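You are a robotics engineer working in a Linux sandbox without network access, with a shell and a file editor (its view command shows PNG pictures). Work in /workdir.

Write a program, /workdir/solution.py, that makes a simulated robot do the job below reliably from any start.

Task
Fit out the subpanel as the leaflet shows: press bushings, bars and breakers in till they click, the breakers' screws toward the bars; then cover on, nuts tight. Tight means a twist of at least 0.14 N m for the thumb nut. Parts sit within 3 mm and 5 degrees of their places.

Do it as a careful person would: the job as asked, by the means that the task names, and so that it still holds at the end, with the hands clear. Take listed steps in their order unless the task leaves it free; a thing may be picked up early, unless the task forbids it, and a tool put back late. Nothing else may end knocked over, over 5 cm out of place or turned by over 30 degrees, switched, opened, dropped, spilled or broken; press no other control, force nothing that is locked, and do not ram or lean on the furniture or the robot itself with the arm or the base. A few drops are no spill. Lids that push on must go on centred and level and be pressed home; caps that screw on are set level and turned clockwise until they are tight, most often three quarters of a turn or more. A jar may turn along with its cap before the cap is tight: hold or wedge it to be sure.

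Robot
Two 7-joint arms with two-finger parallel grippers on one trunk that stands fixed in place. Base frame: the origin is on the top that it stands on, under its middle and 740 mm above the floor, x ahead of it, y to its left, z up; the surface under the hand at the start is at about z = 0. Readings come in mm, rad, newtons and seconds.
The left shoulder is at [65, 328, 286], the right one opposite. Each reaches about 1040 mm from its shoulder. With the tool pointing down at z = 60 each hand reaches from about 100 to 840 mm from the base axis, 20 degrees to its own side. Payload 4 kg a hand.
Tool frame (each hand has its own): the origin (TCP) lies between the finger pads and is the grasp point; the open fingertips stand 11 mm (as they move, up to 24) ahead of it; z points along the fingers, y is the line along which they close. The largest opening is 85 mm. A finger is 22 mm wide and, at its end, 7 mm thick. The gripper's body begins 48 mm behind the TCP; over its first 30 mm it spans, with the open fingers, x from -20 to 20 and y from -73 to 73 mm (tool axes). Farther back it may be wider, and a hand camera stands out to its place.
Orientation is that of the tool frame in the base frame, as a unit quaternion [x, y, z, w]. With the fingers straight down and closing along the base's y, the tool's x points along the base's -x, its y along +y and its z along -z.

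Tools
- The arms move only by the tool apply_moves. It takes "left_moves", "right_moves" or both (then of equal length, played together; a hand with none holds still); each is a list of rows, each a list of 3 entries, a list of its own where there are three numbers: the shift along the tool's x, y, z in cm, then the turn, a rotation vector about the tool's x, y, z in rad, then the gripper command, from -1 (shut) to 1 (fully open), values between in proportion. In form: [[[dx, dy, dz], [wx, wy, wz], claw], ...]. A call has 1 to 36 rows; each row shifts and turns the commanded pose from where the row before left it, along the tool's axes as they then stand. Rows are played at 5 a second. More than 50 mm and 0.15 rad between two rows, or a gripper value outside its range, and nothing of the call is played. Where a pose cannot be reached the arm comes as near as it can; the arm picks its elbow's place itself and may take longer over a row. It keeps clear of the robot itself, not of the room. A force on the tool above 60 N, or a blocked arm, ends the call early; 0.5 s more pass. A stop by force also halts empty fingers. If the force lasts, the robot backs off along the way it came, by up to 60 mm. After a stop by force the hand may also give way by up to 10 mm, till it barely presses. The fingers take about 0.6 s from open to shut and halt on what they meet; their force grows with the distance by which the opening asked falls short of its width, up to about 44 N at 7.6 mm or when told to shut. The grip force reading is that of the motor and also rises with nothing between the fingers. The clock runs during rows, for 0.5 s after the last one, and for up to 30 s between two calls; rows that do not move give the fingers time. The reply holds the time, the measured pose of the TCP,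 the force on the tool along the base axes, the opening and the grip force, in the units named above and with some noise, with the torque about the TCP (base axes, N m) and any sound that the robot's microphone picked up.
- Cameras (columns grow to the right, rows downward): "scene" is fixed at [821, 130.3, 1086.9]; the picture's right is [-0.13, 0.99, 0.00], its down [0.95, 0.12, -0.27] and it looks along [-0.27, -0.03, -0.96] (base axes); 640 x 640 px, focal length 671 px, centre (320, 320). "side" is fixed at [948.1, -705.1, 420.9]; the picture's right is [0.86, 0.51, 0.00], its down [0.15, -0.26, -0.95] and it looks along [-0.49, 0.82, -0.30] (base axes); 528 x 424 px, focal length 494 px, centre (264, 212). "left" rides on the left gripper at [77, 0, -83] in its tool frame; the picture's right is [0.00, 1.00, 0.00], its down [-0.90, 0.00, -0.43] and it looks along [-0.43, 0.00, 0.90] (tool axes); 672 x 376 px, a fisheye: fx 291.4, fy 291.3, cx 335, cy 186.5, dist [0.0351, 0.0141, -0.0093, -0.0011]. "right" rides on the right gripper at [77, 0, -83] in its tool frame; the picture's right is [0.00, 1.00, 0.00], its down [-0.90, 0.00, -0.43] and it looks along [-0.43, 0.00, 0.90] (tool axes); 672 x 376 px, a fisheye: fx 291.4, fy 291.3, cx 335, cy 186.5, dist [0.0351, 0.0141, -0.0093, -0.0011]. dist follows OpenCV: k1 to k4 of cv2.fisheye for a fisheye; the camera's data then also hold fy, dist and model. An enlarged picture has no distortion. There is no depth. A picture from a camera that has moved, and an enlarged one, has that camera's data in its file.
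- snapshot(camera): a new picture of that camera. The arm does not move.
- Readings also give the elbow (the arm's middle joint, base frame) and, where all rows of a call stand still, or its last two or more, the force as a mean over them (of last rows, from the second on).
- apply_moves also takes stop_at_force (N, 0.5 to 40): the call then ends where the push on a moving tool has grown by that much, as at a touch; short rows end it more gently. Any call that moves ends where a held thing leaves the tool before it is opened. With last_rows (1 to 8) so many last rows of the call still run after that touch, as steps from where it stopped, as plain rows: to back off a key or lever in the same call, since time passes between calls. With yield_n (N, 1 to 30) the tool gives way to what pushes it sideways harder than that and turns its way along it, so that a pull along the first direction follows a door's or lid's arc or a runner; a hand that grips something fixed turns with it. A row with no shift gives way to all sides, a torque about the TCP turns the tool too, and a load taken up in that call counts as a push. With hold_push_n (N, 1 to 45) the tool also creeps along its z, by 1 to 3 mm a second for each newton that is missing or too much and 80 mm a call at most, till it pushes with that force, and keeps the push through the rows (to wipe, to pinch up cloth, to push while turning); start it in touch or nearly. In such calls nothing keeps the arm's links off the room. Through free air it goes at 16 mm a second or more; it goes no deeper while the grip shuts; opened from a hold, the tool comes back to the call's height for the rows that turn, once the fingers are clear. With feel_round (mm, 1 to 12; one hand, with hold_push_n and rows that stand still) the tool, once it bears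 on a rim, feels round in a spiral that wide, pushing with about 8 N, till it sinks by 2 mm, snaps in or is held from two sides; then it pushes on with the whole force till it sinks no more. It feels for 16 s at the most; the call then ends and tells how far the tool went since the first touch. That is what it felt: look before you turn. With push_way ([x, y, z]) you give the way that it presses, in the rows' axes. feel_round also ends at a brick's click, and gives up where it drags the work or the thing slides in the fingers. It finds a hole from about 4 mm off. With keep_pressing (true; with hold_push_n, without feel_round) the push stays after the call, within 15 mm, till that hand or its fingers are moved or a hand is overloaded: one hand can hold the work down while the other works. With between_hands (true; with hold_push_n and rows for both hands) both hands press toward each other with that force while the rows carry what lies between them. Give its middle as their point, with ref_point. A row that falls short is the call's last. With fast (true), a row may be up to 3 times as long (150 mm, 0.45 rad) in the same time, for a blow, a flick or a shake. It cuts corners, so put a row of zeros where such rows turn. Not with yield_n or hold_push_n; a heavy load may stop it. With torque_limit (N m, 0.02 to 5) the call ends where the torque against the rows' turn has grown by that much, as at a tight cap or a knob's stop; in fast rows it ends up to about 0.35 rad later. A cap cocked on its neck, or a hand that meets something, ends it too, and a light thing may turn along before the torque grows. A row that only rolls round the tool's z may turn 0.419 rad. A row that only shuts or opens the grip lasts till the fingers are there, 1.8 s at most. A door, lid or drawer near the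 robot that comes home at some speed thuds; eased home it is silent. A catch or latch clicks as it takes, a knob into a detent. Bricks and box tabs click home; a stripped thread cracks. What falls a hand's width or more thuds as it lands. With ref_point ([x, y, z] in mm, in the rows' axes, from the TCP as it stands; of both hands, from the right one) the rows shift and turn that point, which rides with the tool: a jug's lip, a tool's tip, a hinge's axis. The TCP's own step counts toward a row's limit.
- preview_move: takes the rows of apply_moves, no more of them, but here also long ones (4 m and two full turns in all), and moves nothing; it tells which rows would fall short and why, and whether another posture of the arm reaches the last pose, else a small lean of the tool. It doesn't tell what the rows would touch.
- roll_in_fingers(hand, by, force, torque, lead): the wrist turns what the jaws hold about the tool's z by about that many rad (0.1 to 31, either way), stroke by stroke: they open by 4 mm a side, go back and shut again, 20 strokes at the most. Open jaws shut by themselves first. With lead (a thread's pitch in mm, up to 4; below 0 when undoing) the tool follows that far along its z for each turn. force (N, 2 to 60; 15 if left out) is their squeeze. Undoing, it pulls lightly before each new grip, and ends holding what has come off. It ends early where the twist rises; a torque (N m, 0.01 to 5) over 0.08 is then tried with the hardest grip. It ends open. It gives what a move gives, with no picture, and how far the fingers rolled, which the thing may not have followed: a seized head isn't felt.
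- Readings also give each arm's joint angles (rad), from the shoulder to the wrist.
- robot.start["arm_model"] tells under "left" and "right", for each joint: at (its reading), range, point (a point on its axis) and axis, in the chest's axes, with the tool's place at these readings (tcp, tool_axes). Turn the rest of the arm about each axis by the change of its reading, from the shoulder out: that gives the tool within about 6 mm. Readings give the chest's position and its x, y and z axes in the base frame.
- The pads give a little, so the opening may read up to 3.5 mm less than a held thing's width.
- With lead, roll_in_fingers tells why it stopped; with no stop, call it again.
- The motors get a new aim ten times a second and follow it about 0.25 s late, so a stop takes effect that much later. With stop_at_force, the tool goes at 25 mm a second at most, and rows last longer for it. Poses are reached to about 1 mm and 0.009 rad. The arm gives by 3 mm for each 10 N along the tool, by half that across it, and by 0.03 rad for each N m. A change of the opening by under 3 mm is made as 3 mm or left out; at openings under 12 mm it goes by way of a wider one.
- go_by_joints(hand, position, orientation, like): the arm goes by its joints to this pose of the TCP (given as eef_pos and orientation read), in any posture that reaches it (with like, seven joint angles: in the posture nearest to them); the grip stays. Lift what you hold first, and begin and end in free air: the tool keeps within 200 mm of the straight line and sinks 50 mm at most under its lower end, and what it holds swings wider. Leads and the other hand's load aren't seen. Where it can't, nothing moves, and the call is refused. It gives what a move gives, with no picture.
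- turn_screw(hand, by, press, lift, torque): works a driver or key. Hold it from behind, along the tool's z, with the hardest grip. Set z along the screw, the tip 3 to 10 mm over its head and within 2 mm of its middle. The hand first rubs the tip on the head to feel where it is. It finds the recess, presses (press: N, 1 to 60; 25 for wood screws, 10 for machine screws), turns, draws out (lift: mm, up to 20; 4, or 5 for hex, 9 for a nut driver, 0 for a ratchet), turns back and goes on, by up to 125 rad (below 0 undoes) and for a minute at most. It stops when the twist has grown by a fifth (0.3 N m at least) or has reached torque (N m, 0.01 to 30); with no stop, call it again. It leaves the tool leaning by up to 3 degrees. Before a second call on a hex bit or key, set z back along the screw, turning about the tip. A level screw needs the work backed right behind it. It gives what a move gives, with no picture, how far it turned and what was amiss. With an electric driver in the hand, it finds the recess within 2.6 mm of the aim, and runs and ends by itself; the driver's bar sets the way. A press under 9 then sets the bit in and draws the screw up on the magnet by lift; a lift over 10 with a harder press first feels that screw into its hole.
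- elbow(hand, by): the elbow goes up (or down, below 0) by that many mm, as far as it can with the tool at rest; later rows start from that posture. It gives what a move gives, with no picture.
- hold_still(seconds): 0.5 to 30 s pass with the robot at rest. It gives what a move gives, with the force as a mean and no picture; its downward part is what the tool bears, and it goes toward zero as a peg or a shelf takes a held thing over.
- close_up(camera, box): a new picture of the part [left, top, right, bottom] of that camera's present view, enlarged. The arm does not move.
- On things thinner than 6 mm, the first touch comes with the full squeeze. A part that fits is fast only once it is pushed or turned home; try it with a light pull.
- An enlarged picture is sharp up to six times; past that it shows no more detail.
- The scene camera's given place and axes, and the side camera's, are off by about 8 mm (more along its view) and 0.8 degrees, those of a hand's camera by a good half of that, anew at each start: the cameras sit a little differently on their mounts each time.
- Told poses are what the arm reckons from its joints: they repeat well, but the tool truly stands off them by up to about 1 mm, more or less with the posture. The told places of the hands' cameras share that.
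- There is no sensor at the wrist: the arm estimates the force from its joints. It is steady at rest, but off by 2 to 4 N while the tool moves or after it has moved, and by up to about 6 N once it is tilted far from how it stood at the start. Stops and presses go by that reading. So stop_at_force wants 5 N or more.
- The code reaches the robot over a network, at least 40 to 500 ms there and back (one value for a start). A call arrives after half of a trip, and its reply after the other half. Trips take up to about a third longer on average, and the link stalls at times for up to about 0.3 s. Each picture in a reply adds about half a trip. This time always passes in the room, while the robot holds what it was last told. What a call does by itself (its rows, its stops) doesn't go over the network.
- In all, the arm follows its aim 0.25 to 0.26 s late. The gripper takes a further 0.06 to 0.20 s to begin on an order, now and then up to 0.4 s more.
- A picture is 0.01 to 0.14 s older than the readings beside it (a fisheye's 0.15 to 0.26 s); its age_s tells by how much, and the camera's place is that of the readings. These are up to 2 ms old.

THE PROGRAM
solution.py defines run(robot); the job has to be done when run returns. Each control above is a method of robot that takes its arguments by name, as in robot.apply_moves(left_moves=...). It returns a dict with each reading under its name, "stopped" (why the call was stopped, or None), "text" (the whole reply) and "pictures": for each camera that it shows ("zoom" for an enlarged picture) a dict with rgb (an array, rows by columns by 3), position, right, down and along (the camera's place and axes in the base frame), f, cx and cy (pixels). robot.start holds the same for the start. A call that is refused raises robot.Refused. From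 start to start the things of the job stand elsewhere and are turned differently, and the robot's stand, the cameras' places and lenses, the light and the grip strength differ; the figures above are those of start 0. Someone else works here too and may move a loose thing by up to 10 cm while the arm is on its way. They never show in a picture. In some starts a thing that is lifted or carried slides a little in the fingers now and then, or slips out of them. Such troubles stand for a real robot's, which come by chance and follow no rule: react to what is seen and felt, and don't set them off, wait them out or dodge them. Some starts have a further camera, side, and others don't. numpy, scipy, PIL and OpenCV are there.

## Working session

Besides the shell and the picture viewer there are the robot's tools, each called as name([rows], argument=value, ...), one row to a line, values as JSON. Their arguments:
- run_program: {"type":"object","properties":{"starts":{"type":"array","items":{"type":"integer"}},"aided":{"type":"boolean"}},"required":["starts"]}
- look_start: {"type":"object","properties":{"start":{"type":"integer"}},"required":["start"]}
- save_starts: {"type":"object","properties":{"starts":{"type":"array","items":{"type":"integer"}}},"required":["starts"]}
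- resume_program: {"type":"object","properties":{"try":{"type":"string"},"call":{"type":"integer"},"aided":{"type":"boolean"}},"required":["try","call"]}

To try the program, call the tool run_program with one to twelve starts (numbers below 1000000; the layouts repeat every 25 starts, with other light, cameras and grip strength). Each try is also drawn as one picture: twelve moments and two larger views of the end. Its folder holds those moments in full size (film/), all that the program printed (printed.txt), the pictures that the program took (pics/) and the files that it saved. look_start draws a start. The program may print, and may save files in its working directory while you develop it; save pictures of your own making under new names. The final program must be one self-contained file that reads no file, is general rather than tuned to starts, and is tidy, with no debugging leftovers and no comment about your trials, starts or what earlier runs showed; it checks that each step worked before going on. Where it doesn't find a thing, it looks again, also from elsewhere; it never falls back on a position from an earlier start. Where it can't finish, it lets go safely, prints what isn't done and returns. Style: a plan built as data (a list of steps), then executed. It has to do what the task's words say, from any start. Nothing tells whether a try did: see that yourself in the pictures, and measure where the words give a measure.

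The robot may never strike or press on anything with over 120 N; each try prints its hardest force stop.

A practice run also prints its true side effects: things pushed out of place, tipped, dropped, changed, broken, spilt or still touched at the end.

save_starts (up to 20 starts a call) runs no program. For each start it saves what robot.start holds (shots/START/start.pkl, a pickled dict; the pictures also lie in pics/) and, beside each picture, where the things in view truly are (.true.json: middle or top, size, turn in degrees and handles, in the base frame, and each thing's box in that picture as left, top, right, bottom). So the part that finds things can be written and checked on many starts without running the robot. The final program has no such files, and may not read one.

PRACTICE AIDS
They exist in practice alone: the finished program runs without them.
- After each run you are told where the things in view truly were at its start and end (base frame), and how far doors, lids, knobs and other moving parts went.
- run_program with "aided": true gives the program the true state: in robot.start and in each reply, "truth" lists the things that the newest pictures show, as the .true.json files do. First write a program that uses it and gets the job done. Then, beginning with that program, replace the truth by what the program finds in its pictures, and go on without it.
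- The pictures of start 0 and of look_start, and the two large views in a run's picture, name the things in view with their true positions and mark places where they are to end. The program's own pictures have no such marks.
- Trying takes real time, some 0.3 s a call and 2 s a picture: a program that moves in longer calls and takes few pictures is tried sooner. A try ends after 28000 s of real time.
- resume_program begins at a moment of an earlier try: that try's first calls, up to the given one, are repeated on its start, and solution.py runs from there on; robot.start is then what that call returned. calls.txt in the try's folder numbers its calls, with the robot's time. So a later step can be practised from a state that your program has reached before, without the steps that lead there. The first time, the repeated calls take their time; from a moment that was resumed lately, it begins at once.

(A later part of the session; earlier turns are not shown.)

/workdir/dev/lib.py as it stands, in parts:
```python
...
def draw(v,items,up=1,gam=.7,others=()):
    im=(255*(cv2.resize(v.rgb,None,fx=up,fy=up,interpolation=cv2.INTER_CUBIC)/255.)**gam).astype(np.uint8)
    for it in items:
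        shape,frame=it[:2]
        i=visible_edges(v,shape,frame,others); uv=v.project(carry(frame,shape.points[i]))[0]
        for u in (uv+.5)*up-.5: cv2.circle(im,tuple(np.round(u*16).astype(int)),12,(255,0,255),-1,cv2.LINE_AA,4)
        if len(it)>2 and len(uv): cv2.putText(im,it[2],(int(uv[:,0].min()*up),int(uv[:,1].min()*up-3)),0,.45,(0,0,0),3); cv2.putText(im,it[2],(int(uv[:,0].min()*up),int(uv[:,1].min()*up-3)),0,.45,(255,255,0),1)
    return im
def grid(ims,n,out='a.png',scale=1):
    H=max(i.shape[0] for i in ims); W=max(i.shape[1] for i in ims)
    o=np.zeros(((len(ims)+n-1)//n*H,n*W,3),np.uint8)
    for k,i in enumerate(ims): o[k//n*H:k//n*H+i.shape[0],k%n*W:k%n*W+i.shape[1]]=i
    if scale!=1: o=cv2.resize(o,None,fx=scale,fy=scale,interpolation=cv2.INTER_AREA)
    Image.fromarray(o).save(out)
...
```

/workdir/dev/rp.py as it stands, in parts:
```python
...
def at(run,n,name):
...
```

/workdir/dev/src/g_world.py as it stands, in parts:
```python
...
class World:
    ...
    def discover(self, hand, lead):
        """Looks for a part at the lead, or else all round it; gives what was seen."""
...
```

run_program(starts=[2,14,15,20], aided=true)

```text
start 2: the program ran to its end; ended at 3997 s after 1297 calls; force stops 0; side effects: none; picture: runs/022_start2/film.png
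truly, at the start (base frame, mm): subpanel cover middle [285.0, -146.0, 36.0], turned 135.0 degrees; cable bushing middle [499.0, -174.0, 22.0], turned -77.0 degrees; cable bushing middle [656.0, -1.0, 22.0], turned -36.0 degrees; cable bushing middle [410.0, -244.0, 22.0], turned -30.0 degrees; neutral terminal bar middle [743.0, 60.0, 21.0], turned -178.0 degrees; ground terminal bar middle [804.0, 169.0, 21.0], turned -161.0 degrees; double breaker middle [633.0, 294.0, 47.0], turned 45.0 degrees; grey single breaker middle [555.0, 350.0, 21.0], turned 135.0 degrees; black single breaker middle [760.0, 275.0, 21.0], turned 45.0 degrees; black single breaker middle [537.0, 198.0, 47.0], turned 45.0 degrees; white single breaker middle [599.0, 119.0, 26.0], turned 50.0 degrees; grey single breaker middle [685.0, 338.0, 21.0], turned 45.0 degrees; black single breaker middle [697.0, 193.0, 26.0], turned -111.0 degrees; thumb nut middle [549.0, -45.0, 20.0], turned -62.0 degrees; thumb nut middle [598.0, -18.0, 20.0], turned -19.0 degrees; leaflet middle [273.0, 219.0, 133.0], turned 44.0 degrees
truly, at the end (base frame, mm): subpanel cover middle [450.0, 46.0, 80.0], turned 45.0 degrees; cable bushing middle [348.0, 41.0, 24.0], turned -67.0 degrees; cable bushing middle [433.0, 126.0, 24.0], turned -175.0 degrees; cable bushing middle [391.0, 83.0, 24.0], turned -10.0 degrees; neutral terminal bar middle [477.0, -24.0, 32.0], turned -135.0 degrees; ground terminal bar middle [548.0, 47.0, 32.0], turned 45.0 degrees; double breaker middle [396.0, -8.0, 59.0], turned 45.0 degrees; grey single breaker middle [494.0, 91.0, 59.0], turned 45.0 degrees; black single breaker middle [512.0, 109.0, 59.0], turned 45.0 degrees; black single breaker middle [440.0, 37.0, 59.0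], turned 45.0 degrees; white single breaker middle [476.0, 73.0, 59.0], turned 45.0 degrees; grey single breaker middle [423.0, 19.0, 59.0], turned 45.0 degrees; black single breaker middle [458.0, 55.0, 59.0], turned 45.0 degrees; thumb nut middle [431.0, -89.0, 77.0], turned -72.0 degrees; thumb nut middle [467.0, 180.0, 77.0], turned -39.0 degrees
truly, parts that move: flat sample box inner wall turns from 90 (shut) to 0 (open) degrees: 0 at the start, 0 to 0 on the way, 0 at the end
302 #70 bushing 1: the left hand has no free way
928 #193 bushing 2: the left hand has no free way
1594 #321 bushing 3: the left hand has no free way
1712 #355 bushing 3: dropped on purpose
1803 #408 neutral bar: stopped in row 4 (left hand): the held thing left the tool; the commanded pose is now the measured one
1927 #481 ground bar: stopped in row 4 (left hand): the held thing left the tool; the commanded pose is now the measured one
1996 #520 ground bar: dropped on purpose
2072 #571 60 A breaker in slot 1: stopped in row 5 (left hand): the held thing left the tool; the commanded pose is now the measured one
2310 #719 15 A breaker in slot 5: dropped on purpose
2435 #792 30 A breaker in slot 6: stopped in row 4 (left hand): the held thing left the tool; the commanded pose is now the measured one
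2506 #834 30 A breaker in slot 6: dropped on purpose
2611 #870 30 A breaker in slot 6: the right hand shut to 0.0 mm, not on the 30 A breaker
2670 #892 30 A breaker in slot 6: the left hand shut to 0.0 mm, not on the 30 A breaker
2747 #919 30 A breaker in slot 6: the left hand shut to 0.0 mm, not on the 30 A breaker
3090 #1010 20 A breaker in slot 7: dropped on purpose
3252 #1093 15 A breaker in slot 8: dropped on purpose
3381 #1167 cover: dropped on purpose
3759 #1258 thumb nut 2: dropped on purpose
3997 #1297 The subpanel is fitted out.

start 14: the program ran to its end; ended at 3835 s after 1169 calls; force stops 0; side effects: none; picture: runs/022_start14/film.png
truly, at the start (base frame, mm): subpanel cover middle [455.0, -102.0, 36.0], turned -180.0 degrees; cable bushing middle [593.0, 48.0, 22.0], turned -171.0 degrees; cable bushing middle [621.0, 218.0, 22.0], turned 109.0 degrees; cable bushing middle [568.0, 164.0, 22.0], turned -154.0 degrees; neutral terminal bar middle [576.0, 442.0, 21.0], turned -114.0 degrees; ground terminal bar middle [549.0, 552.0, 7.0], turned -66.0 degrees; double breaker middle [390.0, 455.0, 47.0], turned 90.0 degrees; grey single breaker middle [390.0, 375.0, 47.0], turned 90.0 degrees; black single breaker middle [490.0, 400.0, 26.0], turned -62.0 degrees; black single breaker middle [390.0, 320.0, 47.0], turned 90.0 degrees; white single breaker middle [515.0, 320.0, 47.0], turned 90.0 degrees; grey single breaker middle [493.0, 505.0, 26.0], turned 49.0 degrees; black single breaker middle [426.0, 545.0, 20.0], turned 90.0 degrees; thumb nut middle [570.0, 227.0, 20.0], turned 101.0 degrees; thumb nut middle [583.0, 357.0, 20.0], turned 53.0 degrees; leaflet middle [172.0, 33.0, 133.0], turned 91.0 degrees
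truly, at the end (base frame, mm): subpanel cover middle [435.0, 152.0, 80.0], turned -90.0 degrees; cable bushing middle [367.0, 196.0, 24.0], turned -111.0 degrees; cable bushing middle [368.0, 76.0, 24.0], turned 68.0 degrees; cable bushing middle [368.0, 136.0, 24.0], turned -156.0 degrees; neutral terminal bar middle [505.0, 121.0, 32.0], turned 90.0 degrees; ground terminal bar middle [504.0, 221.0, 32.0], turned -90.0 degrees; double breaker middle [436.0, 75.0, 59.0], turned 90.0 degrees; grey single breaker middle [436.0, 113.0, 59.0], turned 91.0 degrees; black single breaker middle [435.0, 164.0, 59.0], turned 90.0 degrees; black single breaker middle [436.0, 138.0, 59.0], turned 90.0 degrees; white single breaker middle [435.0, 189.0, 59.0], turned 90.0 degrees; grey single breaker middle [435.0, 214.0, 59.0], turned 90.0 degrees; black single breaker middle [435.0, 240.0, 59.0], turned 90.0 degrees; thumb nut middle [353.0, 259.0, 77.0], turned 87.0 degrees; thumb nut middle [518.0, 43.0, 77.0], turned 111.0 degrees; scrap tray middle [300.0, 595.0, 13.0], turned 90.0 degrees
116 #55 bushing 1: dropped on purpose
142 #75 bushing 1: the left hand shut to 0.0 mm, not on the bushing
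219 #133 bushing 2: dropped on purpose
363 #240 neutral bar: dropped on purpose
482 #331 ground bar: dropped on purpose
631 #441 20 A breaker in slot 3: dropped on purpose
695 #492 15 A breaker in slot 4: dropped on purpose
797 #563 15 A breaker in slot 5: dropped on purpose
1120 #755 cover: dropped on purpose
1199 #808 thumb nut 1: dropped on purpose
1444 #861 thumb nut 2: dropped on purpose
1467 #884 thumb nut 2: no nut can be taken
1490 #895 thumb nut 2: no nut can be taken
1550 #927 thumb nut 2: the nut lies otherwise than it seemed
1977 #1017 thumb nut 2: the nut is not tight on the cover
2325 #1041 thumb nut 2: the nut is not tight on the cover
2579 #1062 thumb nut 2: the nut is not tight on the cover
2928 #1082 thumb nut 2: the nut is not tight on the cover
3159 #1103 thumb nut 2: the nut is not tight on the cover
3385 #1124 thumb nut 2: the nut is not tight on the cover
3521 #1145 thumb nut 2: the nut is not tight on the cover
3822 #1166 thumb nut 2: the nut is not tight on the cover
3835 #1169 Not done: thumb nut 2

start 15: the program ran to its end; ended at 3079 s after 1528 calls; force stops 0; side effects: none; picture: runs/022_start15/film.png
truly, at the start (base frame, mm): subpanel cover middle [250.0, -182.0, 36.0], turned 135.0 degrees; cable bushing middle [449.0, -190.0, 22.0], turned 167.0 degrees; cable bushing middle [508.0, -100.0, 22.0], turned 104.0 degrees; cable bushing middle [398.0, -278.0, 22.0], turned 40.0 degrees; neutral terminal bar middle [715.0, 64.0, 21.0], turned 112.0 degrees; ground terminal bar middle [616.0, -140.0, 11.0], turned -169.0 degrees; double breaker middle [597.0, 258.0, 47.0], turned 45.0 degrees; grey single breaker middle [496.0, 300.0, 21.0], turned 135.0 degrees; black single breaker middle [649.0,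 183.0, 26.0], turned -22.0 degrees; black single breaker middle [533.0, 202.0, 26.0], turned 136.0 degrees; white single breaker middle [590.0, 74.0, 47.0], turned 45.0 degrees; grey single breaker middle [710.0, 294.0, 12.0], turned 112.0 degrees; black single breaker middle [629.0, 113.0, 47.0], turned 45.0 degrees; thumb nut middle [461.0, -140.0, 20.0], turned 143.0 degrees; thumb nut middle [538.0, -54.0, 20.0], turned 35.0 degrees; leaflet middle [219.0, 191.0, 133.0], turned 40.0 degrees
truly, at the end (base frame, mm): subpanel cover middle [416.0, 11.0, 80.0], turned 45.0 degrees; cable bushing middle [314.0, 6.0, 24.0], turned -156.0 degrees; cable bushing middle [357.0, 48.0, 24.0], turned 65.0 degrees; cable bushing middle [399.0, 91.0, 24.0], turned 64.0 degrees; neutral terminal bar middle [443.0, -59.0, 32.0], turned 45.0 degrees; ground terminal bar middle [514.0, 11.0, 32.0], turned -135.0 degrees; double breaker middle [361.0, -43.0, 59.0], turned 45.0 degrees; grey single breaker middle [388.0, -16.0, 59.0], turned 45.0 degrees; black single breaker middle [478.0, 73.0, 59.0], turned 45.0 degrees; black single breaker middle [424.0, 20.0, 59.0], turned 45.0 degrees; white single breaker middle [442.0, 38.0, 59.0], turned 44.0 degrees; grey single breaker middle [460.0, 56.0, 59.0], turned 45.0 degrees; black single breaker middle [406.0, 2.0, 59.0], turned 45.0 degrees; thumb nut middle [469.0, 8.0, 77.0], turned -115.0 degrees; thumb nut middle [434.0, 145.0, 77.0], turned 20.0 degrees
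165 #65 bushing 1: the left hand shut to 0.0 mm, not on the bushing
230 #96 bushing 1: dropped on purpose
318 #158 bushing 2: dropped on purpose
387 #209 bushing 3: dropped on purpose
499 #274 neutral bar: dropped on purpose
620 #348 ground bar: dropped on purpose
682 #374 ground bar: the ground bar lies otherwise than it seemed
742 #402 ground bar: the left hand shut to 0.0 mm, not on the ground bar
869 #448 ground bar: the right hand shut to 0.0 mm, not on the ground bar
943 #478 ground bar: the left hand shut to 0.0 mm, not on the ground bar
1029 #513 ground bar: the right hand shut to 0.0 mm, not on the ground bar
1098 #544 ground bar: the right hand shut to 4.8 mm, not on the ground bar
1153 #565 ground bar: the nut lies otherwise than it seemed
1213 #591 ground bar: the left hand shut to 3.2 mm, not on the ground bar
1282 #629 ground bar: the ground bar sits badly in the left hand
1383 #692 60 A breaker in slot 1: dropped on purpose
1516 #769 20 A breaker in slot 3: dropped on purpose
1677 #870 15 A breaker in slot 5: dropped on purpose
1737 #911 15 A breaker in slot 5: the 15 A breaker did not click
1811 #962 30 A breaker in slot 6: dropped on purpose
2003 #1075 15 A breaker in slot 8: dropped on purpose
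2085 #1127 cover: dropped on purpose
2179 #1179 thumb nut 1: dropped on purpose
2498 #1255 thumb nut 2: the nut lies otherwise than it seemed
2532 #1275 thumb nut 2: the left hand has no free way down
2563 #1291 thumb nut 2: the left hand shut to 0.0 mm, not on the nut
2684 #1348 thumb nut 2: no nut can be taken
2717 #1361 thumb nut 2: no nut can be taken
2775 #1386 thumb nut 2: no nut can be taken
2814 #1406 thumb nut 2: go_by_joints was refused: it found no way there; nothing moved
2856 #1430 thumb nut 2: no nut can be taken
2910 #1449 thumb nut 2: no nut can be taken
2958 #1474 thumb nut 2: no nut can be taken
3006 #1497 thumb nut 2: go_by_joints was refused: it found no way there; nothing moved
3055 #1525 thumb nut 2: no nut can be taken
3079 #1528 Not done: thumb nut 2

start 20: the program ran to its end; ended at 1924 s after 889 calls; force stops 0; side effects: none; picture: runs/022_start20/film.png
truly, at the start (base frame, mm): subpanel cover middle [455.0, -302.0, 36.0], turned -180.0 degrees; cable bushing middle [611.0, -225.0, 22.0], turned -159.0 degrees; cable bushing middle [619.0, -129.0, 22.0], turned -179.0 degrees; cable bushing middle [610.0, -30.0, 22.0], turned 90.0 degrees; neutral terminal bar middle [610.0, 155.0, 25.0], turned 90.0 degrees; ground terminal bar middle [560.0, 261.0, 21.0], turned -156.0 degrees; double breaker middle [390.0, 255.0, 47.0], turned 90.0 degrees; grey single breaker middle [318.0, 200.0, 26.0], turned -179.0 degrees; black single breaker middle [414.0, 345.0, 19.0], turned 61.0 degrees; black single breaker middle [359.0, 130.0, 26.0], turned -85.0 degrees; white single breaker middle [515.0, 120.0, 47.0], turned 90.0 degrees; grey single breaker middle [485.0, 328.0, 21.0], turned 91.0 degrees; black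 single breaker middle [515.0, 175.0, 47.0], turned 90.0 degrees; thumb nut middle [610.0, 25.0, 20.0], turned 90.0 degrees; thumb nut middle [571.0, 69.0, 20.0], turned 28.0 degrees; subpanel box middle [435.0, -50.0, 49.0], turned 90.0 degrees
truly, at the end (base frame, mm): subpanel cover middle [435.0, -52.0, 80.0], turned -90.0 degrees; cable bushing middle [367.0, -6.0, 24.0], turned -70.0 degrees; cable bushing middle [367.0, -66.0, 24.0], turned -113.0 degrees; cable bushing middle [367.0, -126.0, 24.0], turned 24.0 degrees; neutral terminal bar middle [504.0, -81.0, 32.0], turned -90.0 degrees; ground terminal bar middle [504.0, 19.0, 32.0], turned -90.0 degrees; double breaker middle [435.0, -127.0, 59.0], turned 90.0 degrees; grey single breaker middle [435.0, 13.0, 59.0], turned 90.0 degrees; black single breaker middle [435.0, 38.0, 59.0], turned 90.0 degrees; black single breaker middle [435.0, -38.0, 59.0], turned 90.0 degrees; white single breaker middle [435.0, -13.0, 59.0], turned 90.0 degrees; grey single breaker middle [435.0, -89.0, 59.0], turned 90.0 degrees; black single breaker middle [435.0, -64.0, 59.0], turned 90.0 degrees; thumb nut middle [353.0, 57.0, 77.0], turned 70.0 degrees; thumb nut middle [517.0, -159.0, 77.0], turned 5.0 degrees
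257 #133 bushing 3: dropped on purpose
287 #157 bushing 3: stopped in row 6 (right hand): the held thing left the tool; the commanded pose is now the measured one
513 #286 ground bar: dropped on purpose
593 #339 60 A breaker in slot 1: dropped on purpose
975 #550 15 A breaker in slot 5: stopped in row 4 (right hand): the held thing left the tool; the commanded pose is now the measured one
1190 #670 20 A breaker in slot 7: dropped on purpose
1300 #738 15 A breaker in slot 8: dropped on purpose
1924 #889 The subpanel is fitted out.
```

```bash
cd /workdir/runs; awk '/^=== thumb nut 2/{f=1} f' 022_start14/log.txt | grep -v "^  #.* apply n[0-9]*  \[" | cut -c1-260 | head -70
```

```text
=== thumb nut 2 at 1419 s, #844, real 2914
@845 survey cpu0 missing []
@847 hunt cpu0 
@847 retake cpu0 None
@847 next_pick cpu1 left w20 tilt0 cost3.5 nut [379. 332.  19.] up[ 0  0 10] yaw-0 s0.79
@848 inspect cpu0 nut [379. 331.  19.] up[ 0  0 10] yaw-3 s0.74 moved [-0.7 -0.3 -0. ] [-0.  -0.  -2.7]
  #854 1436 l apply n7 {'stop_at_force': 10} [379.1 331.7  42.6] F [-0.2  0.8  1.2] w 36.0 
DROP nut nut [425. 286. 166.] up[ 0  0 10] yaw148 s0.00
@856 bring_home TROUBLE dropped on purpose
PRINT thumb nut 2: dropped on purpose
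=== thumb nut 2 at 1449 s, #863, real 2951
@863 survey cpu1 missing ['nut']
@873 discover cpu8 lead nut [425. 285.  20.] up[ 0  0 10] yaw148 s0.55 -> nut [415. 284.  25.] up[-1 10 -2] yaw87 s0.49; nut [416. 284.  25.] up[ 0 10 -2] yaw86 s0.48; nut [432. 305.  75.] up[8 5 4] yaw-59 s0.43; nut [416. 284.  25.] up[8 6 2] yaw-78 s0.45
@872 hunt cpu9 nut:0
@878 retake cpu0 None
@878 next_pick cpu1 None
@879 discover cpu9 lead nut [415. 284.  25.] up[-1 10 -2] yaw87 s0.49 -> nut [416. 284.  25.] up[-1 10 -2] yaw88 s0.49; nut [264. 233.  11.] up[-1  8  6] yaw178 s0.56*; nut [458. 307.  83.] up[-8 -4  4] yaw130 s0.44; nut [433. 309.  89.] up[ 9 -1  4] yaw20 s0.
@878 hunt cpu9 nut:0
@884 next_pick cpu1 None
PRINT thumb nut 2: no nut can be taken
=== thumb nut 2 at 1481 s, #885, real 3014
@885 survey cpu0 missing []
@887 hunt cpu0 
@887 retake cpu0 None
@887 next_pick cpu1 None
@890 discover cpu6 lead nut [264. 233.  11.] up[-1  8  6] yaw178 s0.56 -> nut [255. 239.  11.] up[ 7  7 -2] yaw-113 s0.53; nut [116. 277.  11.] up[ 9 -5  2] yaw-120 s0.61*; nut [142. 270.  11.] up[-9 -3  2] yaw-77 s0.56; nut [140. 270.  11.] up[ 4  9 -2] yaw-1
@887 hunt cpu6 nut:0
@895 next_pick cpu1 None
PRINT thumb nut 2: no nut can be taken
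=== thumb nut 2 at 1506 s, #897, real 3050
@897 survey cpu1 missing ['nut']
      gone nut [116. 277.  11.] up[ 9 -5  2] yaw-120 s0.61
@909 discover cpu8 lead nut [116. 277.  11.] up[ 9 -5  2] yaw-120 s0.61 -> nut [107. 323.  11.] up[-6  3  7] yaw110 s0.47; nut [108. 328.  11.] up[-4  6  7] yaw153 s0.55; nut [ 91. 233.  11.] up[ 6 -3  8] yaw-56 s0.44; nut [ 91. 233.  11.] up[ 6 -3  8] yaw-56 
@915 discover cpu7 lead nut [264. 233.  11.] up[-1  8  6] yaw178 s0.56 -> nut [270. 233.  11.] up[-3  7  6] yaw160 s0.52; nut [285. 129.  11.] up[ 5 -5  7] yaw-34 s0.55*; nut [284. 171.  11.] up[ 6 -4  7] yaw-44 s0.44; nut [271. 178.  11.] up[8 1 6] yaw-102 s0
@907 hunt cpu15 nut:0
@920 retake cpu0 None
@920 next_pick cpu2 right w20 tilt13 cost31.4 nut [285. 129.  11.] up[ 5 -5  7] yaw-34 s0.55
  #923 1547 r elbow n0 {'by': 300} [367.5  74.3 157.5] F [-0.7  1.6 -1.1] w 36.4 
@926 inspect cpu1 nut [256. 109.  11.] up[-9  4 -1] yaw-169 s0.51 moved [-24.7  -2.1  22.9] [-55.2  39.4 149.5]
PRINT thumb nut 2: the nut lies otherwise than it seemed
=== thumb nut 2 at 1562 s, #931, real 3147
@931 survey cpu0 missing []
@933 hunt cpu0 
@933 retake cpu0 None
@933 next_pick cpu1 None
@933 hints cpu30 nut [201. 502.  10.] up[10 -1  0] yaw-112 s0.64; nut [ 172. -207.   11.] up[10 -1 -2] yaw-18 s0.60; nut [ 118. -227.   11.] up[10 -2 -2] yaw-23 s0.53
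@952 discover cpu0 lead nut [201. 502.  10.] up[10 -1  0] yaw-112 s0.64 -> nut [202. 502.  10.] up[10 -1  0] yaw-114 s0.78*
@933 hunt cpu30 nut:0
@953 next_pick cpu6 left w20 tilt17 cost28.8 nut [202. 502.  10.] up[10 -1  0] yaw-114 s0.78
@954 inspect cpu0 nut [202. 502.  10.] up[10 -1  0] yaw-114 s0.79 moved [ 0.   0.3 -0.6] [-0.1  0.   0. ]
  #961 1616 l apply n6 {'stop_at_force': 10} [206.9 506.6  30.9] F [1.6 1.6 1.3] w 36.0 
  #967 1628 l apply n16 {'stop_at_force': 7} [563.9 405.8  46.2] F [1.1 1.2 1.1] w 20.4 stopped in row 13 (left hand): the force on the tool changed by as much as was asked; the commanded pose now lies on the row's line, as far along as the tool got
@966 lower cpu0 -2.1
@967 let_go cpu0 off [348.3 -48.2 -
@970 survey cpu0 missing []
@972 hunt cpu0 
@972 retake cpu0 None
@972 next_pick cpu5 left w20 tilt45 cost23.1 nut [564. 399.  25.] up[10  0  0] yaw-125 s0.55
  #974 1647 l elbow n0 {'by': 300} [503.5 567.4 164.5] F [ 2.3  2.  -1.1] w 36.0 
@975 inspect cpu1 nut [568. 402.  24.] up[ 9 -4  0] yaw-90 s0.74 moved [-0.8  4.1  2.9] [-1.  -0.6 25.9]
  #981 1660 l apply n7 {'stop_at_force': 10} [567.3 420.4  40.4] F [1.2 1.7 0. ] w 36.0 
  #986 1673 l apply n16 {'stop_at_force': 7} [555.4 415.5  40.2] F [1.6 2.4 0.4] w 20.4 stopped in row 14 (left hand): the force on the tool changed by as much as was asked; the commanded pose now lies on the row's line, as far along as the tool got
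@985 lower cpu0 -1.0
@986 let_go cpu0 off [355.6 -48.4 -
@989 survey cpu0 missing []
@991 hunt cpu0 
@991 retake cpu0 None
@991 next_pick cpu1 left w20 tilt0 cost2.6 nut [564. 401.  22.] up[ 0  0 10] yaw120 s0.55
@992 inspect cpu0 nut [563. 400.  19.] up[ 0  0 10] yaw115 s0.83 moved [ 1.6 -0.  -2.1] [-0.1  0.  -4.8]
  #997 1690 l apply n7 {'stop_at_force': 10} [562.2 399.2  42.2] F [ 0.  -0.3  1.6] w 36.8 
```

```bash
cd /workdir/runs; awk '/^@992 inspect/{f=1} f' 022_start14/log.txt | grep -v "^  #.* apply n[0-9]*  \[" | cut -c1-330 | head -44; echo; awk '/^=== thumb nut 1/{f=1} f' 022_start14/log.txt | grep "roll" | head -6 | cut -c1-330
```

```text
@992 inspect cpu0 nut [563. 400.  19.] up[ 0  0 10] yaw115 s0.83 moved [ 1.6 -0.  -2.1] [-0.1  0.  -4.8]
  #997 1690 l apply n7 {'stop_at_force': 10} [562.2 399.2  42.2] F [ 0.  -0.3  1.6] w 36.8 
@1000 examine cpu0 s0.80 nut [ 0.2 -0.2 -0.9] [ 0.   0.5 -0. ]
@1001 measure_stud cpu0 [ 0.1  0.8 -0.8] [-0.1 -0.1  0.1]
  #1005 1701 l apply n11 {'stop_at_force': 10} [516.5  41.8 119.7] F [0.1 1.2 0.7] w 20.8 
  #1007 1705 l apply n10 {'stop_at_force': 7} [515.9  41.4 101. ] F [-0.3 -0.3  1. ] w 20.8 stopped in row 10 (left hand): the force on the tool changed by as much as was asked; the commanded pose now lies on the row's line, as far along as the tool got
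@1006 lower cpu0 0.2
  #1008 1706 l apply n4 {'hold_push_n': 5} [515.9  41.4 101. ] F [-2.9 -0.5  4.6] w 20.8 
  #1009 1769 l roll_ n0 {'by': 24} [516.5  44.  101.1] F [-0.6  0.7 -1. ] w 30.8 fingers rolled: 17.628 | strokes: 6
  #1010 1839 l roll_ n0 {'by': 24} [518.5  43.8 102.6] F [-0.6 -1.4  0.1] w 30.8 fingers rolled: 15.708 | strokes: 6
  #1011 1909 l roll_ n0 {'by': 24} [518.5  42.6 103.2] F [-1.   0.6 -1.3] w 30.8 fingers rolled: 15.708 | strokes: 6
  #1012 1971 l roll_ n0 {'by': 24} [518.4  44.  104.4] F [-0.6 -1.1 -2.3] w 31.2 fingers rolled: 12.566 | strokes: 5
  #1013 1973 l roll_ n0 {'by': 24} [520.7  43.6 110.5] F [-1.2  0.1 -0.5] w 0.0 fingers rolled: 0.0 | strokes: 0 | stopped: the grip shut on nothing
  #1014 1975 l roll_ n0 {'by': 24} [520.7  43.6 110.5] F [-1.4  0.1 -0.4] w 0.0 fingers rolled: 0.0 | strokes: 0 | stopped: the jaws are shut, and hold nothing
@1016 in_place cpu0 True [-2.4 -2.2  0.6] [ 0.4 -0.3 -0.2]
PRINT thumb nut 2: the nut is not tight on the cover
  #1019 1990 l go_by n0  [241.8 719.5 380.3] F [ 1.   0.3 -1.1] w 30.8 
=== thumb nut 2 at 1991 s, #1020, real 4237
@1020 survey cpu0 missing []
@1022 hunt cpu0 
@1025 in_place cpu0 True [-1.2 -1.  -0.3] [ 0.8 -0.8  0.1]
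  #1030 2002 l apply n7 {'stop_at_force': 10} [516.3  41.6 101.3] F [-0.8  0.3 -0.4] w 30.8 
@1022 retake cpu0 RETAKEN
  #1032 2005 l apply n4 {'hold_push_n': 5} [516.3  41.5 101.9] F [-1.5  0.7  5.5] w 20.8 
  #1033 2068 l roll_ n0 {'by': 24} [517.6  44.2 101.5] F [-0.8  0.5 -1.1] w 31.6 fingers rolled: 17.628 | strokes: 6
  #1034 2138 l roll_ n0 {'by': 24} [518.6  45.  102.2] F [-1.2  1.9 -2.5] w 31.2 fingers rolled: 15.708 | strokes: 6
  #1035 2208 l roll_ n0 {'by': 24} [518.8  43.1 102.6] F [ 1.6  1.3 -0.9] w 30.8 fingers rolled: 15.708 | strokes: 6
  #1036 2277 l roll_ n0 {'by': 24} [518.5  44.1 103.1] F [ 0.2  2.7 -1.4] w 30.8 fingers rolled: 15.708 | strokes: 6
  #1037 2320 l roll_ n0 {'by': 24} [520.2  45.6 107. ] F [1.2 1.2 1. ] w 0.0 fingers rolled: 6.283 | strokes: 3 | stopped: the grip shut on nothing
  #1038 2322 l roll_ n0 {'by': 24} [520.3  45.5 107. ] F [0.8 0.9 0.8] w 0.0 fingers rolled: 0.0 | strokes: 0 | stopped: the jaws are shut, and hold nothing
@1040 in_place cpu0 True [-0.2 -2.  -0.1] [-0.6  0.6  0. ]
PRINT thumb nut 2: the nut is not tight on the cover
=== thumb nut 2 at 2330 s, #1042, real 4964
@1042 survey cpu0 missing []
@1044 hunt cpu0 
@1047 in_place cpu0 True [ 0.2  1.1 -0.1] [-0.8  0.1  0.1]
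  #1051 2342 r apply n7 {'stop_at_force': 10} [517.   42.1 101.5] F [-1.6  1.3 -1.9] w 30.4 
@1044 retake cpu0 RETAKEN
  #1053 2344 r apply n4 {'hold_push_n': 5} [516.9  41.8 102.6] F [-5.4 -0.9  6.2] w 20.8 
  #1054 2404 r roll_ n0 {'by': 24} [516.1  41.2 102.3] F [-3.   1.7 -3.2] w 31.6 fingers rolled: 14.137 | strokes: 6
  #1055 2474 r roll_ n0 {'by': 24} [515.4  41.  103.4] F [-1.8  2.3 -2.7] w 31.6 fingers rolled: 15.708 | strokes: 6
  #1056 2543 r roll_ n0 {'by': 24} [516.4  42.7 103.7] F [-0.7  2.7 -3. ] w 30.8 fingers rolled: 15.708 | strokes: 6
  #1057 2573 r roll_ n0 {'by': 24} [516.5  42.4 107. ] F [-1.3  2.4 -2. ] w 0.0 fingers rolled: 3.142 | strokes: 2 | stopped: the grip shut on nothing
  #1058 2575 r roll_ n0 {'by': 24} [516.4  42.6 107. ] F [-1.2  2.7 -2.5] w 0.0 fingers rolled: 0.0 | strokes: 0 | stopped: the jaws are shut, and hold nothing

  #838 1297 l roll_ n0 {'by': 24} [353.7 259.  103.6] F [ 1.2  1.3 -0.9] w 31.6 fingers rolled: 17.279 | strokes: 6
  #839 1366 l roll_ n0 {'by': 24} [353.3 258.6 101.5] F [0.6 0.5 1.3] w 31.6 fingers rolled: 15.533 | strokes: 6
  #840 1404 l roll_ n0 {'by': 24} [353.4 258.8 101. ] F [ 0.2  1.4 -1.4] w 31.6 fingers rolled: 5.166 | strokes: 4 | stopped: the twist at the wrist rose to the torque asked for
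  #841 1417 l roll_ n0 {'by': 24} [353.7 258.8 100.6] F [-0.7  1.  -0.3] w 31.2 fingers rolled: 0.506 | strokes: 2 | stopped: the twist at the wrist rose to the torque asked for
  #1009 1769 l roll_ n0 {'by': 24} [516.5  44.  101.1] F [-0.6  0.7 -1. ] w 30.8 fingers rolled: 17.628 | strokes: 6
  #1010 1839 l roll_ n0 {'by': 24} [518.5  43.8 102.6] F [-0.6 -1.4  0.1] w 30.8 fingers rolled: 15.708 | strokes: 6
```

```bash
cd /workdir/dev; cat > t38.py <<'EOF'
from rp import *
run=sys.argv[1]; ims=[]
for n in map(int,sys.argv[2:]):
    j=at(run,n,'discover'); found=j.world.discover(*j.args); vs=j.views; close=[v for k,v in enumerate(vs) if k!=bool(j.args[1].score)]
    for v,p in zip(close,found): ims.append(cv2.resize(draw(v,[(p.kind.shape,p.frame,'%d %.2f'%(n,p.score))]),(330,330)))
grid(ims[:12],4)
EOF
OMP_NUM_THREADS=1 python t38.py 022_start14 873 879 890
```

```text
(no output)
```

View /workdir/dev/a.png

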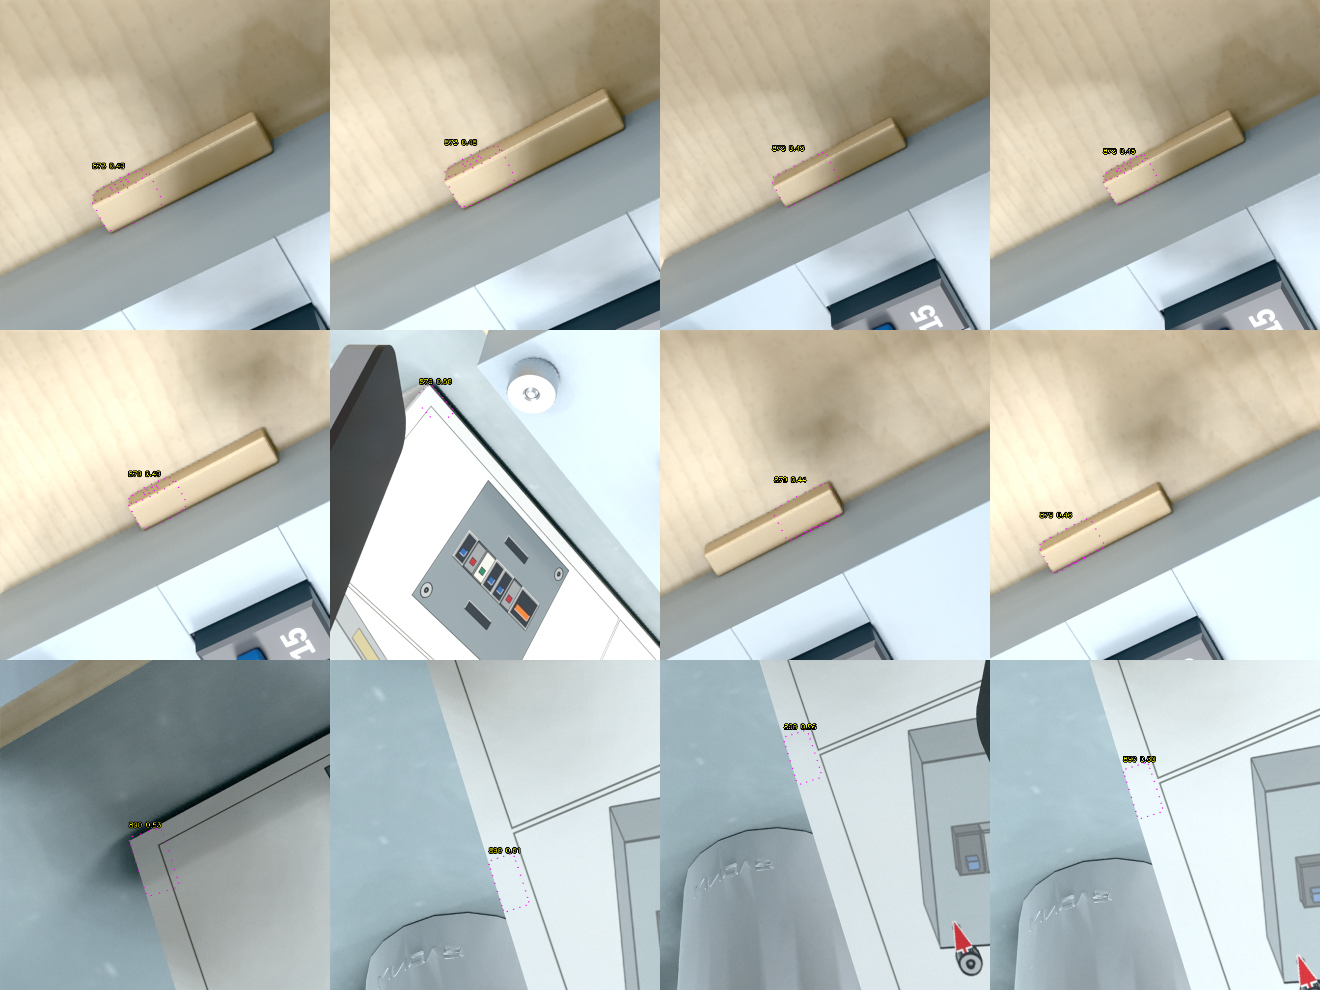

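```bash
cd /workdir; ls; ls dev dev/src; wc -l dev/src/*.py; ls runs | tail -30
```

```text
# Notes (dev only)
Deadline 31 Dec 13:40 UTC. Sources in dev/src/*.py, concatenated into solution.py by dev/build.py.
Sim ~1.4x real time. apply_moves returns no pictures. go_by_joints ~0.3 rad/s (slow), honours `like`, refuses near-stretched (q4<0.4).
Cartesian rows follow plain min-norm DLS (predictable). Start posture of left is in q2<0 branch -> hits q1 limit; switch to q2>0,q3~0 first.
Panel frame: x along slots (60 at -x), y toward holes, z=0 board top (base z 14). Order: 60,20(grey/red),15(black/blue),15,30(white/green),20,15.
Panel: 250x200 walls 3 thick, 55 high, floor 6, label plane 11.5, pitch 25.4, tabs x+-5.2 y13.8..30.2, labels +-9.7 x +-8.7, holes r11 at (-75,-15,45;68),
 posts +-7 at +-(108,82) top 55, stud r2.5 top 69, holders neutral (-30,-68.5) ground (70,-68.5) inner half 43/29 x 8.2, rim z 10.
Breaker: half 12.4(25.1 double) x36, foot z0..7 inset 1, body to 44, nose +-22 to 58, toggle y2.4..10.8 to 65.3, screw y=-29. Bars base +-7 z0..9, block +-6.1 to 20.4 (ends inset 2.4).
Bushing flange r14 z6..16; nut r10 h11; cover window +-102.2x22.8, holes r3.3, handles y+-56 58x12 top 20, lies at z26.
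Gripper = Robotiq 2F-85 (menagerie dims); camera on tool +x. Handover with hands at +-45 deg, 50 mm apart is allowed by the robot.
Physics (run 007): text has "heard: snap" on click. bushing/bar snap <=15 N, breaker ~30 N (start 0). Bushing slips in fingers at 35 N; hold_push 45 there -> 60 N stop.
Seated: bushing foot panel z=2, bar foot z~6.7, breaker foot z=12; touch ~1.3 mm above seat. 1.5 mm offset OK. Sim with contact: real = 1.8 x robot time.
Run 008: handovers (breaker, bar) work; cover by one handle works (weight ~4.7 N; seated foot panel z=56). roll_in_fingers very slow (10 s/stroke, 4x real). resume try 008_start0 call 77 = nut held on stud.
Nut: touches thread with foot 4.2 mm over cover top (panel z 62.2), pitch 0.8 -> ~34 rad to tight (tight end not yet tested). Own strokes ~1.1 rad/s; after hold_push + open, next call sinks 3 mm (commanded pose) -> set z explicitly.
run_program runs starts in PARALLEL (>=4). Reply costs ~1.1k tokens/start + printed tail -> log to file, print little.
dev
pics
runs
shots
solution.py
start0
dev:
a.png
b.png
base.py
boxfit.pkl
brief.sh
build.py
c.png
cal0.py
cal1.py
cat.py
d5.pkl
d6.pkl
e1.py
e2.py
e3.py
e4.py
e5.py
fake.py
fbox.py
fitdims.py
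fparts.py
fparts2.py
g.py
inhand.pkl
kin0.py
lib.py
m0.png
m1.pkl
m12.png
m18.png
m24.png
m6.png
mont.py
o1.txt
o2.txt
prep.py
prof.py
r10.sh
rect.py
rf.sh
rp.py
show.py
src
src_021b
sub.py
t1.py
t10.py
t11.py
t12.py
t13.py
t14.py
t15.py
t16.py
t17.py
t18.py
t19.py
t2.py
t20.py
t21.py
t22.py
t23.py
t24.py
t25.py
t26.py
t27.py
t28.py
t29.py
t3.py
t30.py
t31.py
t32.py
t33.py
t34.py
t35.py
t36.py
t37.py
t38.py
t4.py
t5.py
t6.py
t7.py
t8.py
t9.py
t_gxz.png
t_gy10.png
t_gy25.png
t_gy47.png
t_gy85.png
touch.pkl
tr.py
v0.pkl
x1.py
x2.py
x3.py
x4.py
x5.py
x6.py
x_common.py
x_cut.py
x_dev.py
x_drop.py

dev/src:
a_geom.py
b_shapes.py
c_vision.py
d_arms.py
e_cameras.py
f_finding.py
g_world.py
h_planning.py
i_job.py
   241 dev/src/a_geom.py
   257 dev/src/b_shapes.py
   265 dev/src/c_vision.py
   248 dev/src/d_arms.py
    59 dev/src/e_cameras.py
   225 dev/src/f_finding.py
   213 dev/src/g_world.py
   267 dev/src/h_planning.py
   551 dev/src/i_job.py
  2326 total
013_start0
014_start0
014_start4
015_start0
016_start0
017_start0
018_start0
019_start0
020_start0
020_start1
020_start4
020_start5
020_start6
020_start7
021_start10
021_start11
021_start14
021_start15
021_start18
021_start19
021_start2
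021_start20
021_start21
021_start3
021_start8
021_start9
022_start14
022_start15
022_start2
022_start20
```

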